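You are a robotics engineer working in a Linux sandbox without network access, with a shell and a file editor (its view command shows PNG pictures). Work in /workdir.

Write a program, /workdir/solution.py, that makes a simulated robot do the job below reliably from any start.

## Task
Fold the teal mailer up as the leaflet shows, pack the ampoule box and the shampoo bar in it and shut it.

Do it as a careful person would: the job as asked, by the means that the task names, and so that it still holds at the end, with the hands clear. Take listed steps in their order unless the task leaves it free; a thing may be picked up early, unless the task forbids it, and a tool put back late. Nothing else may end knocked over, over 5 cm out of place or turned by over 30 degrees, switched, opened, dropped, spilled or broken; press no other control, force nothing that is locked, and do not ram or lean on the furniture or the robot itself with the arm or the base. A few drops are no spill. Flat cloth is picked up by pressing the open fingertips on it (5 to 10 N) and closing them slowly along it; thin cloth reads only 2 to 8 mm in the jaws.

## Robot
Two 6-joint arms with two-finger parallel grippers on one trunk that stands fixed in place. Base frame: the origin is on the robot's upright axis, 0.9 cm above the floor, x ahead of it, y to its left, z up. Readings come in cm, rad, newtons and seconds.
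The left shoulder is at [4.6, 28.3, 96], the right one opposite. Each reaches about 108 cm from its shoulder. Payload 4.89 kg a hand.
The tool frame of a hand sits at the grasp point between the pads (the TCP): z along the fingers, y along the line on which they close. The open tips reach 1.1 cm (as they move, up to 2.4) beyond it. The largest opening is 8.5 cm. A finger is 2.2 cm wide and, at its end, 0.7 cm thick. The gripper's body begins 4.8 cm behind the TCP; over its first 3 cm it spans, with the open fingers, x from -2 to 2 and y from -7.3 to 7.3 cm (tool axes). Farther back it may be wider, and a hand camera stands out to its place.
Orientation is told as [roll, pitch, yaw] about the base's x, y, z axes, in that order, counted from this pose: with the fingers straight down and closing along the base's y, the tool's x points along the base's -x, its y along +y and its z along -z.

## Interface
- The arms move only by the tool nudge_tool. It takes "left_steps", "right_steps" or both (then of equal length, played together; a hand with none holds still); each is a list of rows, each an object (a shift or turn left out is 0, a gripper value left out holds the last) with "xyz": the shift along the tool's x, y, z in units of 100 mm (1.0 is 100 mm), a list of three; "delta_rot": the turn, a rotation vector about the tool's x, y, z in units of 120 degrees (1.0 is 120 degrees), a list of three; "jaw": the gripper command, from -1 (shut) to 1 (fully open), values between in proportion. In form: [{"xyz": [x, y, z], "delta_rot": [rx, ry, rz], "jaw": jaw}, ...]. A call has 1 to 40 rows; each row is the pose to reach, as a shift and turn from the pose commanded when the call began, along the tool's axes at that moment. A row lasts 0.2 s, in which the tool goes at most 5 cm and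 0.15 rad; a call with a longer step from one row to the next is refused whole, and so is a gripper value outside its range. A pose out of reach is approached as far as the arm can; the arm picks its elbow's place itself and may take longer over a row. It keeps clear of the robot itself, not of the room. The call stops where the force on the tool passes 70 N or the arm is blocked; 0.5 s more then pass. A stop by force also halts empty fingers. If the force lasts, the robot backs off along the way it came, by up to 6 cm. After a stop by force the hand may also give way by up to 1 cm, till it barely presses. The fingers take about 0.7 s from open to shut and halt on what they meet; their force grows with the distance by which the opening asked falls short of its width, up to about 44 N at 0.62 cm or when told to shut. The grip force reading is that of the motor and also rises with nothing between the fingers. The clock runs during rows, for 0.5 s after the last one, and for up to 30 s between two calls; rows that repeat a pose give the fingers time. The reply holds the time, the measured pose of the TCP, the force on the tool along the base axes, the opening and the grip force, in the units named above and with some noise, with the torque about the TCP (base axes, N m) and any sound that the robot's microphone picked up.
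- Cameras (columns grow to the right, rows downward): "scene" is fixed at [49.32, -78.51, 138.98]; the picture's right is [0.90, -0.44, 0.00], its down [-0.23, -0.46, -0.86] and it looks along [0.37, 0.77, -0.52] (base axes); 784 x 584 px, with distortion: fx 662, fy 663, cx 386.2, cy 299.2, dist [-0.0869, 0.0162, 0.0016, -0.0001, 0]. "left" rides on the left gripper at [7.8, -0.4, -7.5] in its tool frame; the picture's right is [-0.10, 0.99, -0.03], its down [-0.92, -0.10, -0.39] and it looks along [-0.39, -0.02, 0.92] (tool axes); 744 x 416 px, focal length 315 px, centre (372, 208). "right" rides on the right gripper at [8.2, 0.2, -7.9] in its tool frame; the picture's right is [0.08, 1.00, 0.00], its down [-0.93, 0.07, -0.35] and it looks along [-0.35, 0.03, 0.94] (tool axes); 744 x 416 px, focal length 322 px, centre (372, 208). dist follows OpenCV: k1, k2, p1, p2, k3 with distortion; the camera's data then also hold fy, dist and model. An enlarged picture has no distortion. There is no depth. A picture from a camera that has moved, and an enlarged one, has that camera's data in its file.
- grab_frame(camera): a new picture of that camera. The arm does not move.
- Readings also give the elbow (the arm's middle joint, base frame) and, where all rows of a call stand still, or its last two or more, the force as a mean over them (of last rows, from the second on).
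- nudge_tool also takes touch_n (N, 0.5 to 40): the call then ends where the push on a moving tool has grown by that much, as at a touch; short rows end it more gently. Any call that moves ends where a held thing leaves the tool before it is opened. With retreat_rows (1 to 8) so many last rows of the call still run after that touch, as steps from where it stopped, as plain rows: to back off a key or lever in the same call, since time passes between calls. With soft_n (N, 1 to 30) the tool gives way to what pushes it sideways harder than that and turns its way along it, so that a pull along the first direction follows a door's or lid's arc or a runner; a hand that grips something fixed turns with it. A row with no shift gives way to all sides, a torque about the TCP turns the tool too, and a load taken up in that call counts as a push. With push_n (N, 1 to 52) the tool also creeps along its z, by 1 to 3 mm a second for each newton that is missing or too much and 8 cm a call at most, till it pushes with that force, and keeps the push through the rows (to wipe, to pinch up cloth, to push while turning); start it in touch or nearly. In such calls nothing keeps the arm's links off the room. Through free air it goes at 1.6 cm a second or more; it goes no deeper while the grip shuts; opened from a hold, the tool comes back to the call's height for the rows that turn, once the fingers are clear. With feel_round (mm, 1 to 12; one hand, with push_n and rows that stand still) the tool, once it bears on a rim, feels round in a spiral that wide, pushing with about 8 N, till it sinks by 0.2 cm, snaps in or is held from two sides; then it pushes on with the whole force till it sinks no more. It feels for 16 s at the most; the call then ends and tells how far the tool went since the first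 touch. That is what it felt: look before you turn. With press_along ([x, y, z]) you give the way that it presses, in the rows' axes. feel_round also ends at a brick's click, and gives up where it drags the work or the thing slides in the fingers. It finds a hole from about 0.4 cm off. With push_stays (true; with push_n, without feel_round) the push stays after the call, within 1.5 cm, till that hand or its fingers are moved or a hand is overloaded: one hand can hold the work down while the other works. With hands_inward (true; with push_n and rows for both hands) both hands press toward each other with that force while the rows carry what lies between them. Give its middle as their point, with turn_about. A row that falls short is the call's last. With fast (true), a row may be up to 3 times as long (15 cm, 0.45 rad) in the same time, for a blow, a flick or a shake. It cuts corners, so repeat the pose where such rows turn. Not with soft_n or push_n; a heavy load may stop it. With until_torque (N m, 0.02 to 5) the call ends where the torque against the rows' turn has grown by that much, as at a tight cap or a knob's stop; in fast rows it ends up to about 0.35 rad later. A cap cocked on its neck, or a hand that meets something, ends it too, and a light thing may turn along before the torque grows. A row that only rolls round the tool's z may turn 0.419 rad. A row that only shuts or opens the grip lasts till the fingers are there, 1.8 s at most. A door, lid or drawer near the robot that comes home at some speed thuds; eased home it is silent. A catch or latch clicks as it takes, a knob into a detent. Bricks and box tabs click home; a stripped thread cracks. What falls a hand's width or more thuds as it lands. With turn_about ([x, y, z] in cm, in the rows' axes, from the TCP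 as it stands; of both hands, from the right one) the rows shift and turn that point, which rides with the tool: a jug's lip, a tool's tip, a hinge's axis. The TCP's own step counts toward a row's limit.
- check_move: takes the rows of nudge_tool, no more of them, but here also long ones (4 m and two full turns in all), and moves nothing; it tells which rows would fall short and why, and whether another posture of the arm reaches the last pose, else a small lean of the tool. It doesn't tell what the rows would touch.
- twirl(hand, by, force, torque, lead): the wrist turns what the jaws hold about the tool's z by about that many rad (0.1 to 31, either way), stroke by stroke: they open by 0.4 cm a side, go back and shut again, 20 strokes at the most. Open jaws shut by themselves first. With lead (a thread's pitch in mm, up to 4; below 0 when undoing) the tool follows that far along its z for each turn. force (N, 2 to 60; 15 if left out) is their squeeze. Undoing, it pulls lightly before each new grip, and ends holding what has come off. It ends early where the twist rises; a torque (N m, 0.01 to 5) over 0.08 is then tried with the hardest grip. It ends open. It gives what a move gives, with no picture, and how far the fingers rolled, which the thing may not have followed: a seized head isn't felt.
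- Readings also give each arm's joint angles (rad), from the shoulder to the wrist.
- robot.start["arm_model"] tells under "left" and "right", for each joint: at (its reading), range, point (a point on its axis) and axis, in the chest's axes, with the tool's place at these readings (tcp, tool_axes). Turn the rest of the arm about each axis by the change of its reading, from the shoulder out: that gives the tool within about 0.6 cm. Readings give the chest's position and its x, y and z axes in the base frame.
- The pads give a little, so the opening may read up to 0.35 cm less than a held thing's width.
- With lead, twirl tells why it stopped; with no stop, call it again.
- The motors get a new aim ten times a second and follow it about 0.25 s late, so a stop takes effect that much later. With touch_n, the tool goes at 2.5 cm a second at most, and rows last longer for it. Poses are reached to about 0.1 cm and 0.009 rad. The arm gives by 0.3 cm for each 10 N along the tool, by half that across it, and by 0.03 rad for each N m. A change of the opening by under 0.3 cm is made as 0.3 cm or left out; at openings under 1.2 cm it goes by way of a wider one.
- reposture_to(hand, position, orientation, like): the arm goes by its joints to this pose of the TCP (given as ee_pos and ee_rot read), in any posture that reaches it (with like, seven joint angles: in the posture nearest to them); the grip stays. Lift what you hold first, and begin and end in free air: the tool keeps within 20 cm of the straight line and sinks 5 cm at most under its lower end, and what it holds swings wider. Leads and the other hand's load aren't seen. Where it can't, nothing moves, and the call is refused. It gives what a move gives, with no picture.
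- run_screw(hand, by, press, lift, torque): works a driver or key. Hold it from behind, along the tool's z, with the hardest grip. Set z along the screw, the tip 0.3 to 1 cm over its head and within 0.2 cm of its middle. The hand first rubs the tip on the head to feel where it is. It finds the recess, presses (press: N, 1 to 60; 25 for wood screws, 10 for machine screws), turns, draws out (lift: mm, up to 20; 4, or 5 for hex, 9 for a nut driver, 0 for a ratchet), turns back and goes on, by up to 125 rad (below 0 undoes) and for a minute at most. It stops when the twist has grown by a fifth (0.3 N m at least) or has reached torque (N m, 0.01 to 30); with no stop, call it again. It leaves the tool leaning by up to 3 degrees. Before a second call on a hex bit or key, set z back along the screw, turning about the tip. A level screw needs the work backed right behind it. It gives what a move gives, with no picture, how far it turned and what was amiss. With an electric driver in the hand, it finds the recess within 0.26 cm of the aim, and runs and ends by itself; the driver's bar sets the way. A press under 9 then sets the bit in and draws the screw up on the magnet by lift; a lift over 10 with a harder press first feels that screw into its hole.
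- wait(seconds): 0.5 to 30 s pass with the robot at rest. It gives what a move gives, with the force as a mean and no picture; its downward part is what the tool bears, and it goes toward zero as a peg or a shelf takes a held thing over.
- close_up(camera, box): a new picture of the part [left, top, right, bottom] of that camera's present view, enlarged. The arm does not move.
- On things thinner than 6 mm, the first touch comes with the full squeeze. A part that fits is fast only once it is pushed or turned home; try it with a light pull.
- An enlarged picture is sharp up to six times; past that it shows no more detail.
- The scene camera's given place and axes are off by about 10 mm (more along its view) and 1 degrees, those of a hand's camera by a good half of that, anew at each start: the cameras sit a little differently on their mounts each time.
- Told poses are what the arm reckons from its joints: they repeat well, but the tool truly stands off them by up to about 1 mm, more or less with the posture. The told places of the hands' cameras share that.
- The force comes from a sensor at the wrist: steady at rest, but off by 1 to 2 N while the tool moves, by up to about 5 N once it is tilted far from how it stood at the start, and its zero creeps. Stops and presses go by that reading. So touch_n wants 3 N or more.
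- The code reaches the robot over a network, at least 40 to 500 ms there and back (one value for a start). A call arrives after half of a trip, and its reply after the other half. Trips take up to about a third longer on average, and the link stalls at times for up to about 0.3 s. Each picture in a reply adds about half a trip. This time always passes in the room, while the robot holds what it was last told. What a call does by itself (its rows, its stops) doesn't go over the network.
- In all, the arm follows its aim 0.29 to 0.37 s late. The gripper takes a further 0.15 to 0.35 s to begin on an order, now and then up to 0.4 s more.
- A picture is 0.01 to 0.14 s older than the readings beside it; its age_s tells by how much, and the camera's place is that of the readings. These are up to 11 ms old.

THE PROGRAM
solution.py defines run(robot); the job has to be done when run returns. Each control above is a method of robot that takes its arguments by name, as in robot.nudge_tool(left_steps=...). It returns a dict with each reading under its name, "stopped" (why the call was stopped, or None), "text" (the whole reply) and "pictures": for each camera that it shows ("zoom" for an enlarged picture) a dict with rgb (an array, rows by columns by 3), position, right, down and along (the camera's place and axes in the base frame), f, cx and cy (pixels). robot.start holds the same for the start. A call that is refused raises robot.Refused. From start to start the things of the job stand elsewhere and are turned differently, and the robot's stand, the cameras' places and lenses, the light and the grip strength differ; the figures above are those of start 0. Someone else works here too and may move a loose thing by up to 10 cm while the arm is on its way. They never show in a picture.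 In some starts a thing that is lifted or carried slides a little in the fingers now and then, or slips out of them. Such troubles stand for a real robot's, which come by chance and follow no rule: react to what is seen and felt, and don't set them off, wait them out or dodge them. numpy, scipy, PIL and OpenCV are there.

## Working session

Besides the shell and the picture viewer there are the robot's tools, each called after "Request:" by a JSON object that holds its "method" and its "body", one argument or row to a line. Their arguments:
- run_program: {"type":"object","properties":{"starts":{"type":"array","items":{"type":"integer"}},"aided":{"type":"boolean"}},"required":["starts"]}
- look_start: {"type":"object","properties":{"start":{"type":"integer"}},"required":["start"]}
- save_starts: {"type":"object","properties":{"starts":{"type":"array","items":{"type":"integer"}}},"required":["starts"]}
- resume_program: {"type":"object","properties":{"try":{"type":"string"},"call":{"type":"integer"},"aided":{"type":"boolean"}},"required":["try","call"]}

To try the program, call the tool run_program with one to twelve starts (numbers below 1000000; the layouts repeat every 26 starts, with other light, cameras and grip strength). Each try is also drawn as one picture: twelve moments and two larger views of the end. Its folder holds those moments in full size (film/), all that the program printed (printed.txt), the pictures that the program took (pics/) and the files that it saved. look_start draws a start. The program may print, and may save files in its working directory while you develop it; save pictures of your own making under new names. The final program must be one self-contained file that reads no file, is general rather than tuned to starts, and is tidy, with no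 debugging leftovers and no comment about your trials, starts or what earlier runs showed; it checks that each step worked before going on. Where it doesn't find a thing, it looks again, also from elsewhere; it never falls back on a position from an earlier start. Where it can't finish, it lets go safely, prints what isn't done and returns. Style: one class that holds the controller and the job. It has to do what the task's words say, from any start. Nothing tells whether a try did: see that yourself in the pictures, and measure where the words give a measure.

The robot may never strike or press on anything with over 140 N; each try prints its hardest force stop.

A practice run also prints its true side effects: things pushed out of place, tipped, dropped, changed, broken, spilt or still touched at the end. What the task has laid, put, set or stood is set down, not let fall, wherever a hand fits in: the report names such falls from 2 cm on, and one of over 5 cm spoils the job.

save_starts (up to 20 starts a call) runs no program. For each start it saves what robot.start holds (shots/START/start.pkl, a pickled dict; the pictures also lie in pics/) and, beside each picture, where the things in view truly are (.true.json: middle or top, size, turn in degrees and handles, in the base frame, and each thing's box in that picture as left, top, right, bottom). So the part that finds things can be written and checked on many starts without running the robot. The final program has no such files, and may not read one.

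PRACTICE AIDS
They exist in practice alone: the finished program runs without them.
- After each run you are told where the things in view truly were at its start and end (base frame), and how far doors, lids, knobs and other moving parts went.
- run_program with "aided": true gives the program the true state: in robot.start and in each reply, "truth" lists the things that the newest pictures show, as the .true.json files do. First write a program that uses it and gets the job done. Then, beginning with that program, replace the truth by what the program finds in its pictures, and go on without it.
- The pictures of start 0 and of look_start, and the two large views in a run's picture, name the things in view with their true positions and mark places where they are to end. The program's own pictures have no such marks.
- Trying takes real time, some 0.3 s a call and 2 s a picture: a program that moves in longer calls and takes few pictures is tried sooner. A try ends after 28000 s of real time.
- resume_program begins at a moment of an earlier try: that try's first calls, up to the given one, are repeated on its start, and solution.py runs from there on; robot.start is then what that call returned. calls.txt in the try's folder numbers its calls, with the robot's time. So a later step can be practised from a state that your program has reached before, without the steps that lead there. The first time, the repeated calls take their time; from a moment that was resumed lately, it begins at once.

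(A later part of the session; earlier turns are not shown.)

```bash
cd /workdir && ls && wc -l src/*.py && cat build.py
```

```text
build.py
dry.py
ed.py
hm
kin.py
lg
lib0.py
lk.py
log.txt
mont.py
offl.py
old
pics
pk.py
runs
shots
sm
solution.py
src
start0
t2.py
t3.py
t4.py
t5.py
t_find.py
t_ik.py
t_item.py
t_map.py
tools.py
view
x1.py
x2.py
zm
   326 src/a_geom.py
   323 src/b_vision.py
   227 src/c_motion.py
   237 src/d_sight.py
    74 src/dev.py
   273 src/e_walls.py
    88 src/f_sides.py
    88 src/g_lid.py
   185 src/h_pack.py
    61 src/i_run.py
  1882 total
import sys,glob,base64,re,os
parts=sorted(glob.glob('src/?_*.py'))
src=''.join(open(p).read() for p in parts)
a=sys.argv[1:]
if a and a[0]=='final':
    src=re.sub(r'\n *self\.(note|mark|shot)\(.*','',src)
else:
    state=None
    if len(a)>1:
        d=glob.glob(f'runs/{int(a[1]):03d}_*')[0] if a[1].isdigit() else 'runs/'+a[1]
        state=base64.b64encode(open(f'{d}/mark_{a[2]}.pkl','rb').read()).decode()
        t=[l.split()[2] for l in open(d+'/log.txt') if l.startswith('MARK '+a[2]+' ')][-1]
        print(d,[l.strip() for l in open(d+'/calls.txt') if l.split()[1]==t and 'wait' in l])
    src+=open('src/dev.py').read()+f'\nSTATE={state!r}\n'+open(a[0]).read()
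compile(src,'s','exec'); open('solution.py','w').write(src)
```

```bash
cd /workdir && cat src/a_geom.py src/i_run.py
```

```text
"""Fold a roll-end mailer, pack the ampoule box and the shampoo bar in it and shut it.

Lengths are in cm and angles in degrees. The mailer's own frame sits in the middle of its
bottom: X points to the back wall, Y to the left side wall and Z up. A side is +1 (left) or
-1 (right), and each hand works on the side of the same sign.
"""
import contextlib
import functools
import itertools
import re
from types import SimpleNamespace

import cv2
import numpy as np
from scipy.spatial import cKDTree
from scipy.spatial.transform import Rotation

X, Y, Z = np.eye(3)
LEFT, RIGHT = 1, -1
HAND = {LEFT: "left", RIGHT: "right"}
CAMERAS = ("scene", "left", "right")
FINGERS_DOWN = np.diag([-1.0, 1.0, -1.0])
CARD = 0.28
TIP = 2.4
PALM = 4.8
PAD_HALF_WIDTH = 1.1
PAD_THICKNESS = 0.7
FULL_OPENING = 8.5
ROOM = 2.0
TOUCH_OVERRUN = 0.04
LOW_THINGS = 3
ATTEMPTS = 8
NO_PLACE = "there is no free place on the bench to work on the mailer"
HANDLE = ("back ear", LEFT)


# ---------------------------------------------------------------- geometry

def unit(v):
    v = np.asarray(v, float)
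    return v / np.linalg.norm(v)


def sind(angle):
    return np.sin(np.radians(angle))


def cosd(angle):
    return np.cos(np.radians(angle))


def turn(axis, angle):
    x, y, z = unit(axis)
    k = np.array([[0, -z, y], [z, 0, -x], [-y, x, 0]])
    return np.eye(3) + sind(angle) * k + (1 - cosd(angle)) * k @ k


def rotvec(matrix):
    return Rotation.from_matrix(matrix).as_rotvec()


def pose(position=(0, 0, 0), axes=np.eye(3)):
    t = np.eye(4)
    t[:3, :3], t[:3, 3] = axes, position
    return t


def turn_about(point, axis, angle):
    axes = turn(axis, angle)
    return pose(point - axes @ point, axes)


def apply(t, points):
    return np.asarray(points, float) @ t[:3, :3].T + t[:3, 3]


def blend(a, b, share):
    swing = Rotation.from_rotvec(share * rotvec(a[:3, :3].T @ b[:3, :3])).as_matrix()
    return pose(a[:3, 3] + share * (b[:3, 3] - a[:3, 3]), a[:3, :3] @ swing)


def distance(a, b):
    return np.linalg.norm((a - b)[:3, 3])


def path_length(poses):
    """The length of a way, with ten cm for each radian of turn."""
    return sum(distance(a, b) + 7 * np.linalg.norm((b - a)[:3, :3]) for a, b in zip(poses, poses[1:]))


def sweep(start, end, step):
    return np.linspace(start, end, int(np.ceil(abs(end - start) / step)) + 1)


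def between(stages, parts):
    """The stages with evenly spread ones put in between."""
    stages = np.array(stages, float)
    return np.vstack([np.linspace(a, b, parts, endpoint=False) for a, b in zip(stages, stages[1:])] + [stages[-1]])


def tool_axes(along, camera_side):
    """Axes of a tool whose fingers point `along`, with its camera toward `camera_side`."""
    z = unit(along)
    x = unit(camera_side - z * (camera_side @ z))
    return np.column_stack([x, np.cross(z, x), z])


def leaning(toward, lean):
    """Axes of a tool that points down, with its body and its camera leaning to one side."""
    return tool_axes(-cosd(lean) * Z - sind(lean) * toward, toward)


def tip_reach(opening):
    """How far the finger tips stand beyond the TCP at this opening."""
    return np.sqrt(5.75 ** 2 - (opening / 2 - 0.55) ** 2) - 3.32


def tip_pose(tip, axes, opening=0.0):
    return pose(tip - axes[:, 2] * tip_reach(opening), axes)


def holding_pose(x, y, toward, lean, opening):
    """The pose in which the finger tips stand on flat card."""
    return tip_pose(np.array([x, y, CARD / 2 + PAD_HALF_WIDTH * sind(lean)]), leaning(toward, lean), opening)


def grip_pose(size, grip, lean, pitch=0.0):
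    """A hand across a block, near one end; with a pitch, that end is raised while the other stays on the ground."""
    length, width, height = size
    raised = turn_about(np.array([-grip.end * length / 2, 0, -height / 2]), -grip.end * Y, pitch)
    axes = leaning(grip.end * X, lean) @ turn(Z, grip.roll)
    return tip_pose(apply(raised, (grip.end * (length / 2 - 2.6), 0, height / 2 - 0.6)) + 0.6 * cosd(grip.lean) * axes[:, 2], axes, width)


def finger_corners():
    """Corners of the shut fingers in the tool's frame."""
    outline = [(1.1, 0.7, TIP), (0.7, 1.3, 1.8), (1.1, 0.7, -1.35), (0.7, 1.3, -1.0)]
    return np.array([(i * x, k * y, z) for x, y, z in outline for i in (-1, 1) for k in (-1, 1)])


def pushing_pose(point, normal, axes):
    """The pose in which the shut fingers' leading corner meets a face at this point."""
    corners = finger_corners()[:8] @ axes.T
    middle = corners[:4].mean(axis=0)
    return pose(point - middle + normal * (middle @ normal - (corners @ normal).min()), axes)


def backed(t, length):
    return t @ pose(-length * Z)


def hand_bars(opening):
    """Half a hand as rounded bars: both ends in the tool's y and z, the radius, and the span in x."""
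    h, tip = opening / 2, tip_reach(opening)
    knuckle, elbow = (h + 2.5, tip - 5.0), (5.6 + 0.26 * h, -6.4 - 0.5 * h)
    return [((h + 0.35, tip - 0.35), (h + 0.35, tip - 3.4), 0.35, -1.1, 1.1),
            ((h + 0.9, tip - 1.0), (h + 0.9, tip - 3.4), 0.4, -0.7, 0.7),
            ((h + 1.1, tip - 3.8), knuckle, 0.6, -1.4, 1.4),
            (knuckle, elbow, 0.6, -1.4, 1.4),
            (elbow, (3.0, -8.0), 0.6, -1.4, 1.4),
            ((h + 1.1, tip - 4.2), (1.3, -7.0), 0.6, -2.0, 2.0),
            ((0.0, -6.9), (1.9, -6.9), 2.0, -2.0, 2.0),
            ((0.0, -12.0), (0.0, -30.0), 3.8, -3.8, 3.8),
            ((0.0, -10.0), (0.0, -11.0), 1.7, -5.4, -3.1),
            ((0.0, -9.9), (0.3, -9.9), 1.9, 3.1, 9.8)]


def hand_parts(opening):
    """Points on the outside of each part of a hand, in the tool's frame."""
    rim = np.c_[cosd(np.arange(0, 360, 45)), sind(np.arange(0, 360, 45))]
    parts = []
    for start, end, radius, low, high in hand_bars(opening):
        spine = np.linspace(start, end, 2 + int(abs(end[1] - start[1]) / 4))
        flat = (spine[:, None] + radius * rim).reshape(-1, 2)
        parts += [np.vstack([np.c_[np.full(len(flat), x), flat * (mirror, 1)] for x in (low, high)]) for mirror in (1, -1)]
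    return parts


@functools.lru_cache(maxsize=64)
def hand_shape(opening):
    return np.vstack(hand_parts(opening))


def hand_points(tool, opening):
    return apply(tool, hand_shape(round(opening, 1)))


def hand_gap(tool, opening, points):
    """The distance of each point from a hand."""
    local = (points - tool[:3, 3]) @ tool[:3, :3]
    x, y, z = local[:, 0], np.abs(local[:, 1]), local[:, 2]
    gap = np.full(len(points), np.inf)
    for (y0, z0), (y1, z1), radius, low, high in hand_bars(opening):
        dy, dz = y1 - y0, z1 - z0
        share = np.clip(((y - y0) * dy + (z - z0) * dz) / (dy * dy + dz * dz), 0, 1)
        across = np.hypot(y - y0 - share * dy, z - z0 - share * dz) - radius
        along = np.maximum(low - x, x - high)
        gap = np.minimum(gap, np.hypot(across.clip(0), along.clip(0)) + np.maximum(across, along).clip(None, 0))
    return gap


# ---------------------------------------------------------------- the blank

def blank_panels(length, width, height):
    """The die cut, flat: name -> (parent, point on the crease, way the panel runs, outline)."""
    a, b, h = width / 2, length / 2, height
    ear_y, wing_y, flap_y = b - 0.33, b - 1.12, b - 1.66
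    lid_x = a + h
    flap_x = lid_x + width - 0.35
    ear, wing, flap = 0.45 * width + 0.05, h - 0.98, h - 0.68
    tall = h - 0.27

    def both(half):
        return half + [(x, -y) for x, y in half[::-1]]

    corner = [(flap_x + flap - 2 + 2 * sind(t), flap_y - 2 + 2 * cosd(t)) for t in (0, 30, 60, 90)]
    panels = {
        "base": (None, 0 * X, X, both([(-a, b), (a, b)])),
        "front": ("base", -a * X, -X, both([(-a - h, ear_y), (-a, ear_y)])),
        "back": ("base", a * X, X, both([(a, ear_y), (lid_x, ear_y)])),
        "lid": ("back", lid_x * X, X, both([(lid_x, wing_y), (flap_x, wing_y)])),
        "flap": ("lid", flap_x * X, X, both([(flap_x, flap_y)] + corner)),
    }
    ear_cut = [(0.27, 0), (0.27, ear), (0.75 * tall, ear), (tall - 0.16, ear / 2), (tall, 0)]
    wing_cut = [(0.028, 0), (0.042, 0.2), (0.085, 0.39), (0.16, 0.57), (0.27, 0.76),
                (0.435, 1), (0.705, 1), (0.895, 0)]
    for s in (LEFT, RIGHT):
        rim, roll = b + h, b + h + 0.68
        foot = roll + h - 0.24
        for wall, way in (("front", -1), ("back", 1)):
            panels[wall + " ear", s] = (wall, s * ear_y * Y, s * Y,
                                        [(way * (a + u), s * (ear_y + v)) for u, v in ear_cut])
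        for name, parent, y0, y1, x0, x1 in (("outer", "base", b, rim, a + 0.12, a + 0.12),
                                             ("top", "outer", rim, roll, a - 0.3, a - 0.3),
                                             ("inner", "top", roll, foot, a - 0.3, a - 0.6)):
            outline = [(-x0, s * y0), (x0, s * y0), (x1, s * y1), (-x1, s * y1)]
            panels[name, s] = (parent if name == "outer" else (parent, s), s * y0 * Y, s * Y, outline)
        panels["wing", s] = ("lid", s * wing_y * Y, s * Y,
                             [(lid_x + u * width, s * (wing_y + v * wing)) for u, v in wing_cut])
    return {name: (parent, crease, way, np.c_[outline, np.zeros(len(outline))])
            for name, (parent, crease, way, outline) in panels.items()}


def panel_poses(panels, base, folds):
    """For each panel, the map from the flat blank to the base frame."""
    poses = {"base": base}
    for name, (parent, crease, way, _) in panels.items():
        if parent is not None:
            poses[name] = poses[parent] @ turn_about(crease, (way[1], -way[0], 0), folds.get(name, 0.0))
    return poses


def strip_folds(side, outer, top, inner):
    return {("outer", side): outer, ("top", side): top, ("inner", side): inner}


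def panel_points(outline, spacing):
    """Points along the edge and over the face of a flat panel."""
    edge = np.vstack([np.linspace(p, q, int(np.linalg.norm(q - p) / spacing) + 2)
                      for p, q in zip(outline, np.roll(outline, 1, axis=0))])
    middle = outline.mean(axis=0)
    return np.vstack([middle + share * (edge[::skip] - middle) for share, skip in ((1, 1), (0.7, 2), (0.35, 3))])


# ---------------------------------------------------------------- the arms

def arm_chain(model, chest):
    joints = [0, 1, 3, 4, 5, 6]
    chain = {key: np.array(model[key], float)[joints] for key in ("at", "range", "point", "axis")}
    chain["point"] += chest
    chain["axis"] /= np.linalg.norm(chain["axis"], axis=1)[:, None]
    chain["tool"] = pose(np.add(model["tcp"], chest), np.array(model["tool_axes"]).T)
    return chain


def arm_forward(chain, joints):
    """The tool's pose, and a point on each joint's axis with that axis."""
    turns = Rotation.from_rotvec(chain["axis"] * (joints - chain["at"])[:, None]).as_matrix()
    t, points, axes = np.eye(4), [], []
    for point, axis, axes_turn in zip(chain["point"], chain["axis"], turns):
        points.append(apply(t, point))
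        axes.append(t[:3, :3] @ axis)
        t = t @ pose(point - axes_turn @ point, axes_turn)
    return t @ chain["tool"], np.array(points), np.array(axes)


def arm_spine(chain, joints):
    """Points along the middle of an arm's links."""
    tool, points, _ = arm_forward(chain, joints)
    return between([*points[1:5], points[5] - 10 * tool[:3, 2], points[5]], 8)


def arm_inverse(chain, target):
    """Joint angles for a pose, with the elbow and the wrist as at the start; else None."""
    base, shoulder, elbow, wrist, hub, flange = chain["point"]
    across = chain["axis"][1]
    upper, fore = (np.linalg.norm(np.cross(d, across)) for d in (elbow - shoulder, wrist - elbow))
    offset = (hub - base) @ across
    along = target[:3, 2]
    centre = target[:3, 3] - along * ((chain["tool"][:3, 3] - hub) @ chain["tool"][:3, 2]) - base
    span = np.hypot(*centre[:2])
    if span < abs(offset) + 5:
        return None
    heading = np.arctan2(centre[1], centre[0]) - np.arcsin(offset / span)
    ahead = np.array([np.cos(heading), np.sin(heading), 0])
    side = np.cross(Z, ahead)
    link = np.cross(along, side)
    if np.linalg.norm(link) < 0.12:
        return None
    link = unit(link)
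    to_wrist = centre - link * abs((flange - hub) @ chain["axis"][4])
    out, up = to_wrist @ ahead, to_wrist[2]
    bend_cos = (out ** 2 + up ** 2 - upper ** 2 - fore ** 2) / (2 * upper * fore)
    if not -0.95 < bend_cos < 0.975:
        return None
    bend = np.arccos(bend_cos)
    lift = np.arctan2(out, up) - np.arctan2(fore * np.sin(bend), upper + fore * bend_cos)
    low = chain["range"][3, 0]
    pitch = (lift + bend + np.arctan2(link[2], link @ ahead) - low) % (2 * np.pi) + low
    mirror = chain["axis"][0, 2]
    swing = np.arccos(mirror * along @ side)
    joints = np.array([mirror * heading, lift, bend, pitch, swing, 0.0])
    reached, _, axes = arm_forward(chain, joints)
    joints[5] = rotvec(target[:3, :3] @ reached[:3, :3].T) @ axes[5]
    inside = (joints > chain["range"][:, 0] + 0.02) & (joints < chain["range"][:, 1] - 0.02)
    return joints if inside.all() else None

    # ------------------------------------------------------------ the whole job

    def steps(self):
        """The leaflet's steps in their order: what is done, the method, and its arguments."""
        walls = "back", "front"
        return [("find the flat mailer", self.survey),
                ("lift an ear as a handle", self.raise_handle),
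                ("raise the front wall", self.raise_front),
                ("raise the back wall", self.raise_back),
                *[(f"turn in the {HAND[side]} {wall} ear", self.turn_ear, wall, side) for side in HAND for wall in walls],
                *[(f"square the {wall} wall", self.square_wall, wall, RIGHT) for wall in walls[::-1]],
                *[(f"fold and lock the {HAND[side]} side wall", self.fold_side, side) for side in (RIGHT, LEFT)],
                *[(f"fold the lid's {HAND[side]} wing", self.fold_wing, side) for side in HAND],
                ("crease the tuck flap", self.crease_flap, LEFT),
                *[(f"pack the {name}", self.pack, name) for name in GOODS],
                ("shut the lid", self.shut_lid, LEFT)]

    def let_go(self):
        """Put back what is carried, release the card, and take both hands clear."""
        load = self.load
        with contextlib.suppress(*self.troubles):
            if load and self.read(load.side, "grasp_force") > 6:
                self.travel(load.side, pose(2 * Z) @ load.taken_at)
                self.set_down(load.side, [load.taken_at])
        self.load = None
        for side in sorted(HAND, key=lambda side: side == self.pressing) if self.base is not None else ():
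            with contextlib.suppress(*self.troubles):
                if 0.1 < self.opening(side) < 2:
                    self.grip(side, 3.0)
                self.step_back(side)

    def perform(self, what, step, *arguments):
        """Try a step until its own check says that it has worked."""
        upset = False
        for attempt in range(ATTEMPTS):
            try:
                if upset and self.base is not None:
                    self.look(LEFT)
                upset = False
                if step(*arguments, attempt % 5):
                    self.mark(what)
                    return True
                self.note("== NOT YET " + what)
            except self.troubles as trouble:
                self.note("== TROUBLE " + what, 1)
                print(f"Trying to {what}: {trouble}")
                upset = True
                self.let_go()
        return False

    def do_job(self):
        steps = self.steps()
        while steps and self.perform(*steps[0]):
            del steps[0]
        self.let_go()
        print("Not done: " + "; ".join(what for what, *_ in steps) if steps else "The mailer is folded, packed and shut.")


def run(robot):
    MailerJob(robot).do_job()
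```

```bash
cd /workdir && cat src/b_vision.py
```

```text
# ---------------------------------------------------------------- pictures

def tint_of(rgb):
    """Green and blue against red, which shadows hardly change."""
    return np.log((rgb[..., 1:] + 4) / (rgb[..., :1] + 4))


def teal(tint):
    return np.minimum(tint[..., 0], 0.8 * tint[..., 1]) - 0.45


def green(tint):
    return np.minimum(tint[..., 0] - tint[..., 1] - 0.18, tint[..., 0] - 0.4)


def brown(tint):
    return np.minimum(-1.8 * tint[..., 1] - 0.45, 1 - 5 * tint[..., 0])


GOODS = {"ampoule box": (brown, (11.0, 4.2, 2.0)), "shampoo bar": (green, (8.5, 4.6, 2.2))}


def bare_wood(view):
    """Where a view shows the bench; white paper has much the same tint, but is brighter."""
    alike = (np.abs(cv2.blur(view.tint, (3, 3))) < (0.06, 0.09)).all(axis=-1) & (view.hidden == 0)
    bright = view.rgb.sum(axis=-1)
    usual = np.median(bright[alike]) if alike.any() else 0
    return np.float32(cv2.medianBlur(np.uint8(alike & (bright < 1.3 * usual)), 5))


def told_frame(picture):
    return pose(picture["position"], np.column_stack([picture[key] for key in ("right", "down", "along")]))


def project(view, points, frame=None):
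    frame = view.frame if frame is None else frame
    local = (points - frame[:3, 3]) @ frame[:3, :3]
    depth = np.maximum(local[..., 2], 0.5)
    x, y = local[..., 0] / depth, local[..., 1] / depth
    if view.lens is not None:
        k1, k2, p1, p2, k3 = view.lens
        r2 = np.minimum(x * x + y * y, 1.5)
        gain = 1 + r2 * (k1 + r2 * (k2 + r2 * k3)) + 2 * (p1 * y + p2 * x)
        x, y = x * gain + p2 * r2, y * gain + p1 * r2
    return np.stack([x, y], axis=-1) * view.focal + view.centre


def on_level(view, pixel, level):
    """The point at this height that a pixel shows."""
    flat = (np.asarray(pixel, float) - view.centre) / view.focal
    if view.lens is not None:
        flat = cv2.undistortPoints(flat.reshape(1, 1, 2), np.eye(3), np.array(view.lens, float)).ravel()
    ray = view.frame[:3, :3] @ (*flat, 1)
    return view.frame[:3, 3] + ray * (level - view.frame[2, 3]) / min(ray[2], -0.01)


def sample(image, pixels, outside=0.0):
    pixels = np.clip(pixels, -9, 9999).astype(np.float32)
    values = cv2.remap(image, pixels.reshape(len(pixels), -1, 2), None, cv2.INTER_LINEAR, borderValue=(outside,) * 4)
    return values.reshape(pixels.shape[:-1] + image.shape[2:])


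def paint(image, pixels, rim=0):
    """Fill the hull of the pixels, and so many more around it."""
    hull = cv2.convexHull(np.int32(np.round(pixels)))
    cv2.fillConvexPoly(image, hull, 1)
    cv2.polylines(image, [hull], True, 1, 2 * rim + 1)


def ahead_of(view, polygon):
    """The part of a polygon that lies before the camera."""
    depth = (polygon - view.frame[:3, 3]) @ view.frame[:3, 2] - 1
    if (depth > 0).all():
        return polygon
    kept = []
    for p, q, a, b in zip(polygon, np.roll(polygon, -1, axis=0), depth, np.roll(depth, -1)):
        kept += [p] * int(a > 0) + ([p + (q - p) * a / (a - b)] if a * b < 0 else [])
    return np.array(kept)


def silhouette(view, polygons):
    covered = np.zeros(view.votes.shape, np.uint8)
    for polygon in polygons:
        polygon = ahead_of(view, polygon)
        if len(polygon):
            cv2.fillConvexPoly(covered, np.int32(project(view, polygon) * 8), 1, shift=4)
    return covered


def stray(view, polygons):
    """What share of the teal that hangs together with the polygons lies outside of them."""
    covered = cv2.dilate(silhouette(view, polygons), np.ones((7, 7))) > 0
    patches = cv2.connectedComponents(np.uint8(view.votes > 0))[1]
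    attached = np.isin(patches, patches[covered]) & (patches > 0)
    return (attached & ~covered).sum() / (attached.sum() + 300)


def overlap(views, polygons):
    """The sum of the views' votes that the polygons cover."""
    total = 0.0
    for view in views:
        covered = silhouette(view, polygons)
        scale = np.linalg.norm(polygons[0].mean(axis=0) - view.frame[:3, 3]) / view.focal[0]
        total += scale * cv2.mean(view.votes, covered)[0] * cv2.countNonZero(covered)
    return total


def climb(score, start, steps, rounds=3):
    """A local best of a score, by ever shorter steps in each of its arguments."""
    best, value = np.array(start, float), score(start)
    for moves in (np.diag(steps) / 2 ** i for i in range(rounds)):
        better = True
        while better:
            better = False
            for move in np.vstack([moves, -moves]):
                while (tried := score(best + move)) > value:
                    best, value, better = best + move, tried, True
    return best, value


def blobs(mask, count):
    """The middles of the largest patches of a mask."""
    _, _, stats, middles = cv2.connectedComponentsWithStats(mask.astype(np.uint8))
    return [middles[i] for i in 1 + np.argsort(-stats[1:, 4])[:count] if stats[i, 4] > 40]


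def edge_normals(view, points, along, outward):
    pixels = project(view, points)
    run = project(view, points + 0.05 * along) - pixels
    normals = run[:, ::-1] * (1, -1) / (np.linalg.norm(run, axis=1)[:, None] + 1e-9)
    sense = np.sign(((project(view, points + 0.05 * outward) - pixels) * normals).sum(axis=1))
    return pixels, normals * sense[:, None]


def find_edges(view, pixels, normals, colour, reach):
    """Search `reach` pixels along the normals for where a colour ends: the pixels, and which were found."""
    span = int(reach.max()) + 5
    offsets = np.arange(-span, span + 1)
    line = pixels[:, None] + offsets[:, None] * normals[:, None]
    rgb, hidden = sample(view.rgb, line), sample(view.hidden, line, 1.0) > 0
    level = np.clip(colour(tint_of(rgb) - view.wood), -0.3, 0.3)
    inside, outside = (level[:, :-6] + level[:, 1:-5]) / 2, np.minimum(level[:, 4:-2], level[:, 5:-1])
    usable = (inside > 0) & (outside < 0) & ~hidden[:, :-6] & ~hidden[:, 6:]
    strength = usable * (inside - outside) * (1 - (offsets[3:-3] / (reach[:, None] + 2)) ** 2)
    rows, at = np.arange(len(pixels)), strength.argmax(axis=1)
    near = rgb[rows[:, None], at[:, None] + np.arange(7)]
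    contrast = near[:, 0] - near[:, 5]
    share = np.einsum("nkc,nc->nk", near[:, :6] - near[:, 5:6], contrast) / ((contrast ** 2).sum(axis=1) + 1)[:, None]
    offset = offsets[at] - 0.5 + share.clip(0, 1).sum(axis=1)
    return pixels + offset[:, None] * normals, strength[rows, at] > 0.1


def rim_samples(panels, counts):
    """Points along the rims of all panels, flat: their panel's number, place, way along and way out."""
    rows = []
    for number, (*_, outline) in enumerate(panels.values()):
        for p, q, count in zip(outline, np.roll(outline, 1, axis=0), counts[number]):
            along = unit(q - p)
            outward = np.array([along[1], -along[0], 0])
            outward *= np.sign(outward @ (p - outline.mean(axis=0)))
            rows += [(number, p + (i + 0.5) / count * (q - p), along, outward) for i in range(count)]
    return [np.array(column) for column in zip(*rows)]


def rim_counts(panels):
    return [np.int32(np.linalg.norm(outline - np.roll(outline, 1, axis=0), axis=1) / 0.6) for *_, outline in panels.values()]


def first_face(panels, poses, eye, targets):
    """For the ray to each target the number of the panel that it meets first; -1 for none or a cut edge."""
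    nearest, met = np.full(len(targets), np.inf), np.full(len(targets), -1)
    for number, (name, (_, _, _, outline)) in enumerate(panels.items()):
        _, middles, _, normals = rim_samples({name: panels[name]}, [[1] * len(outline)])
        creases = [(crease, way) for other, (parent, crease, way, _) in panels.items() if parent and name in (other, parent)]
        covered = [any(abs((middle - crease) @ way) < 0.01 for crease, way in creases) for middle in middles] + [True] * 2
        middles, normals = np.vstack([middles, CARD / 2 * Z, -CARD / 2 * Z]), np.vstack([normals, Z, -Z])
        origin = apply(np.linalg.inv(poses[name]), eye)
        rate = (targets - eye) @ poses[name][:3, :3] @ normals.T + 1e-12
        time = ((middles - origin) * normals).sum(axis=1) / rate
        entries = np.where(rate < 0, time, 0)
        entry = entries.max(axis=1)
        hit = (entry < np.where(rate > 0, time, np.inf).min(axis=1)) & (entry < nearest)
        nearest[hit], met[hit] = entry[hit], np.where(np.array(covered)[entries.argmax(axis=1)], number, -1)[hit]
    return met


def placed(poses, numbers, points, shift=1.0):
    """Flat points, or with no shift directions, each taken along by its own panel."""
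    maps = np.array(list(poses.values()))[numbers]
    return np.einsum("nij,nj->ni", maps[:, :3, :3], points) + shift * maps[:, :3, 3]


def match_card(view, panels, poses, rims, reach):
    """Find the edges of teal that the card should show, up to `reach` cm from where they are expected."""
    eye = view.frame[:3, 3]
    numbers, flat, along, outward = rims
    middle, up = placed(poses, numbers, flat), placed(poses, numbers, 0 * flat + Z, 0)
    facing = ((eye - middle) * up).sum(axis=1) / np.linalg.norm(eye - middle, axis=1)
    faces = np.sign(facing)[:, None] * CARD / 2
    points = middle + faces * up
    pixels, normals = edge_normals(view, points, placed(poses, numbers, along, 0), placed(poses, numbers, outward, 0))
    pixel_size = (points - eye) @ view.frame[:3, 2] / view.focal[0]
    across = normals @ view.frame[:3, :2].T * pixel_size[:, None]
    inner, outer = first_face(panels, poses, eye, np.vstack([points - 2 * across, points + 2 * across])).reshape(2, -1)
    shown = np.flatnonzero((inner == numbers) & (outer < 0) & (np.abs(facing) > 0.1) & (pixel_size > 0.01)
                           & (sample(view.hidden, pixels, 1.0) == 0))
    if not len(shown):
        return None
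    found, good = find_edges(view, pixels[shown], normals[shown], teal, np.minimum(reach / pixel_size[shown], 40))
    kept = shown[good]
    return SimpleNamespace(view=view, index=kept, faces=faces[kept] * Z, pixels=found[good], normals=normals[kept],
                           pixel_size=pixel_size[kept], expected=numbers[shown])


def edge_misses(match, points, frame=None):
    """How far, in cm, the points lie off the edges that were found for them."""
    return ((project(match.view, points, frame) - match.pixels) * match.normals).sum(axis=1) * match.pixel_size


def settle(misses, start, spread, tolerance):
    """The values, each within about its spread of zero, that make most of the misses small."""
    values = np.array(start, float)
    now = misses(values)
    slopes = np.column_stack([(misses(values + step) - now) / 1e-3 for step in 1e-3 * np.eye(len(values))])
    change = 0 * values
    for limit in tolerance * np.array([4, 2, 1, 1, 1]):
        weights = 1 / (1 + ((now + slopes @ change) / limit) ** 2) ** 2 / 0.2 ** 2
        stiffness = slopes.T * weights @ slopes + np.diag(1 / spread ** 2)
        change = -np.linalg.solve(stiffness, slopes.T @ (weights * now) + values / spread ** 2)
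    return values + change, np.sqrt(np.diag(np.linalg.inv(stiffness)))


def small_pose(values):
    return pose(values[:3], Rotation.from_rotvec(np.radians(values[3:])).as_matrix())


def level_pose(x, y, z, heading):
    return pose((x, y, z), turn(Z, heading))


def block_faces(place, size):
    square = np.array([(1, 1, 1), (1, -1, 1), (-1, -1, 1), (-1, 1, 1)]) / 2
    return [apply(place, np.roll(square * (1, 1, way), axis, axis=1) * size) for axis in range(3) for way in (1, -1)]


def block_gap(place, size, points):
    beyond = np.abs(apply(np.linalg.inv(place), points)) - size / 2
    return np.linalg.norm(beyond.clip(0), axis=1) + beyond.max(axis=1).clip(None, 0)


def match_block(view, colour, place, size, reach):
    """Find the edges that a block's outline should show, up to `reach` cm from where they are expected."""
    eye, rows = apply(np.linalg.inv(place), view.frame[:3, 3]) / size, []
    for number, (seen, unseen) in enumerate(itertools.permutations((X, Y, Z, -X, -Y, -Z), 2)):
        along = np.cross(seen, unseen)
        if along.any() and eye @ seen > 0.5 > eye @ unseen:
            rows += [(number, (seen + unseen) / 2 + share * along, along, unseen)
                     for share in np.linspace(-0.35, 0.35, 3 + int(abs(along @ size)))]
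    numbers, shares, along, outward = map(np.array, zip(*rows))
    points = apply(place, shares * size)
    pixels, normals = edge_normals(view, points, along @ place[:3, :3].T, outward @ place[:3, :3].T)
    pixel_size = ((points - view.frame[:3, 3]) @ view.frame[:3, 2]).clip(1) / view.focal[0]
    found, good = find_edges(view, pixels, normals, colour, np.minimum(reach / pixel_size, 40))
    return SimpleNamespace(view=view, shares=shares[good], pixels=found[good], normals=normals[good], pixel_size=pixel_size[good],
                           expected=max((sample(view.hidden, pixels, 1.0) == 0).sum(), 0.6 * len(points)))


def fit_block(views, block, spread, reaches=(1.5, 1, 0.5, 0.3, 0.3)):
    """A block's place and size, each within its spread, by its outline in the views; `share` tells how well it fits."""
    def state(values):
        return pose(values[:3]) @ block.place @ small_pose(np.r_[0, 0, 0, values[3:6]]), block.size + values[6:]

    def misses(values):
        place, size = state(values)
        return np.concatenate([edge_misses(m, apply(place, m.shares * size)) for m in matches])

    values = np.zeros(9)
    for reach in reaches:
        matches = [match_block(view, block.colour, *state(values), reach) for view in views]
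        values, _ = settle(misses, values, np.maximum(spread, 0.001), reach / 2.5)
    place, size = state(values)
    share = (np.abs(misses(values)) < 0.13).sum() / sum(m.expected for m in matches)
    return SimpleNamespace(colour=block.colour, place=place, size=size, share=share)


def find_block(view, colour, size, spot):
    """The block that best fits a patch of its colour, lying flat or on its side."""
    view.votes = np.float32(np.where(colour(view.tint) > 0, 1, -0.05) * (1 - view.hidden))[::2, ::2].copy()
    fits = []
    for size in np.take(size, [(0, 1, 2), (0, 2, 1)]):
        def place(values):
            return level_pose(*values[:2], spot[2] + size[2] / 2 - 1.2, values[2])

        best, _ = max((climb(lambda values: overlap([view], block_faces(place(values), size)), (*spot[:2], heading), (2, 2, 16))
                       for heading in (0, 45, 90, 135)), key=lambda pair: pair[1])
        block = SimpleNamespace(colour=colour, place=place(best), size=size)
        fits.append(fit_block([view], block, np.r_[2, 2, 0.5, 2, 2, 15, 0.025 * size + 0.03]))
    return fits[int(fits[1].share > fits[0].share + 0.1)]


def dividing_line(cells, votes):
    """A frame on the line that has the best votes just beyond it, and the worst ones just before it."""
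    def best_at(heading):
        bins = np.int32(2 * cells @ turn(Z, heading) @ X + 200)
        step = np.convolve(np.bincount(bins, votes), np.repeat([1, -1], 16), "same")
        return step.max(), heading, (step.argmax() - 200) / 2

    _, heading, depth = max(map(best_at, np.arange(-45, 45, 0.5)))
    return level_pose(depth / cosd(heading), 0, cells[0, 2], heading)


def hull_points(heights):
    """Points on the outside of a height map. Views from aside make a wide, flat thing into a mound: those are levelled."""
    def within(mask, core, rim):
        return cv2.dilate(cv2.erode(np.uint8(mask), np.ones((core, core))), np.ones((rim, rim))) > 0

    taken = ~within(~within(heights > 0, 3, 3), 5, 5)
    heights = taken * np.where(within(taken, 7, 17) & ~within(heights > 20, 7, 13), LOW_THINGS, heights)
    levels = np.arange(heights.max() + 1)
    lowest = cv2.erode(heights, np.ones((3, 3)))
    return np.argwhere((lowest[..., None] <= levels) & (levels <= heights[..., None]) & taken[..., None])
```

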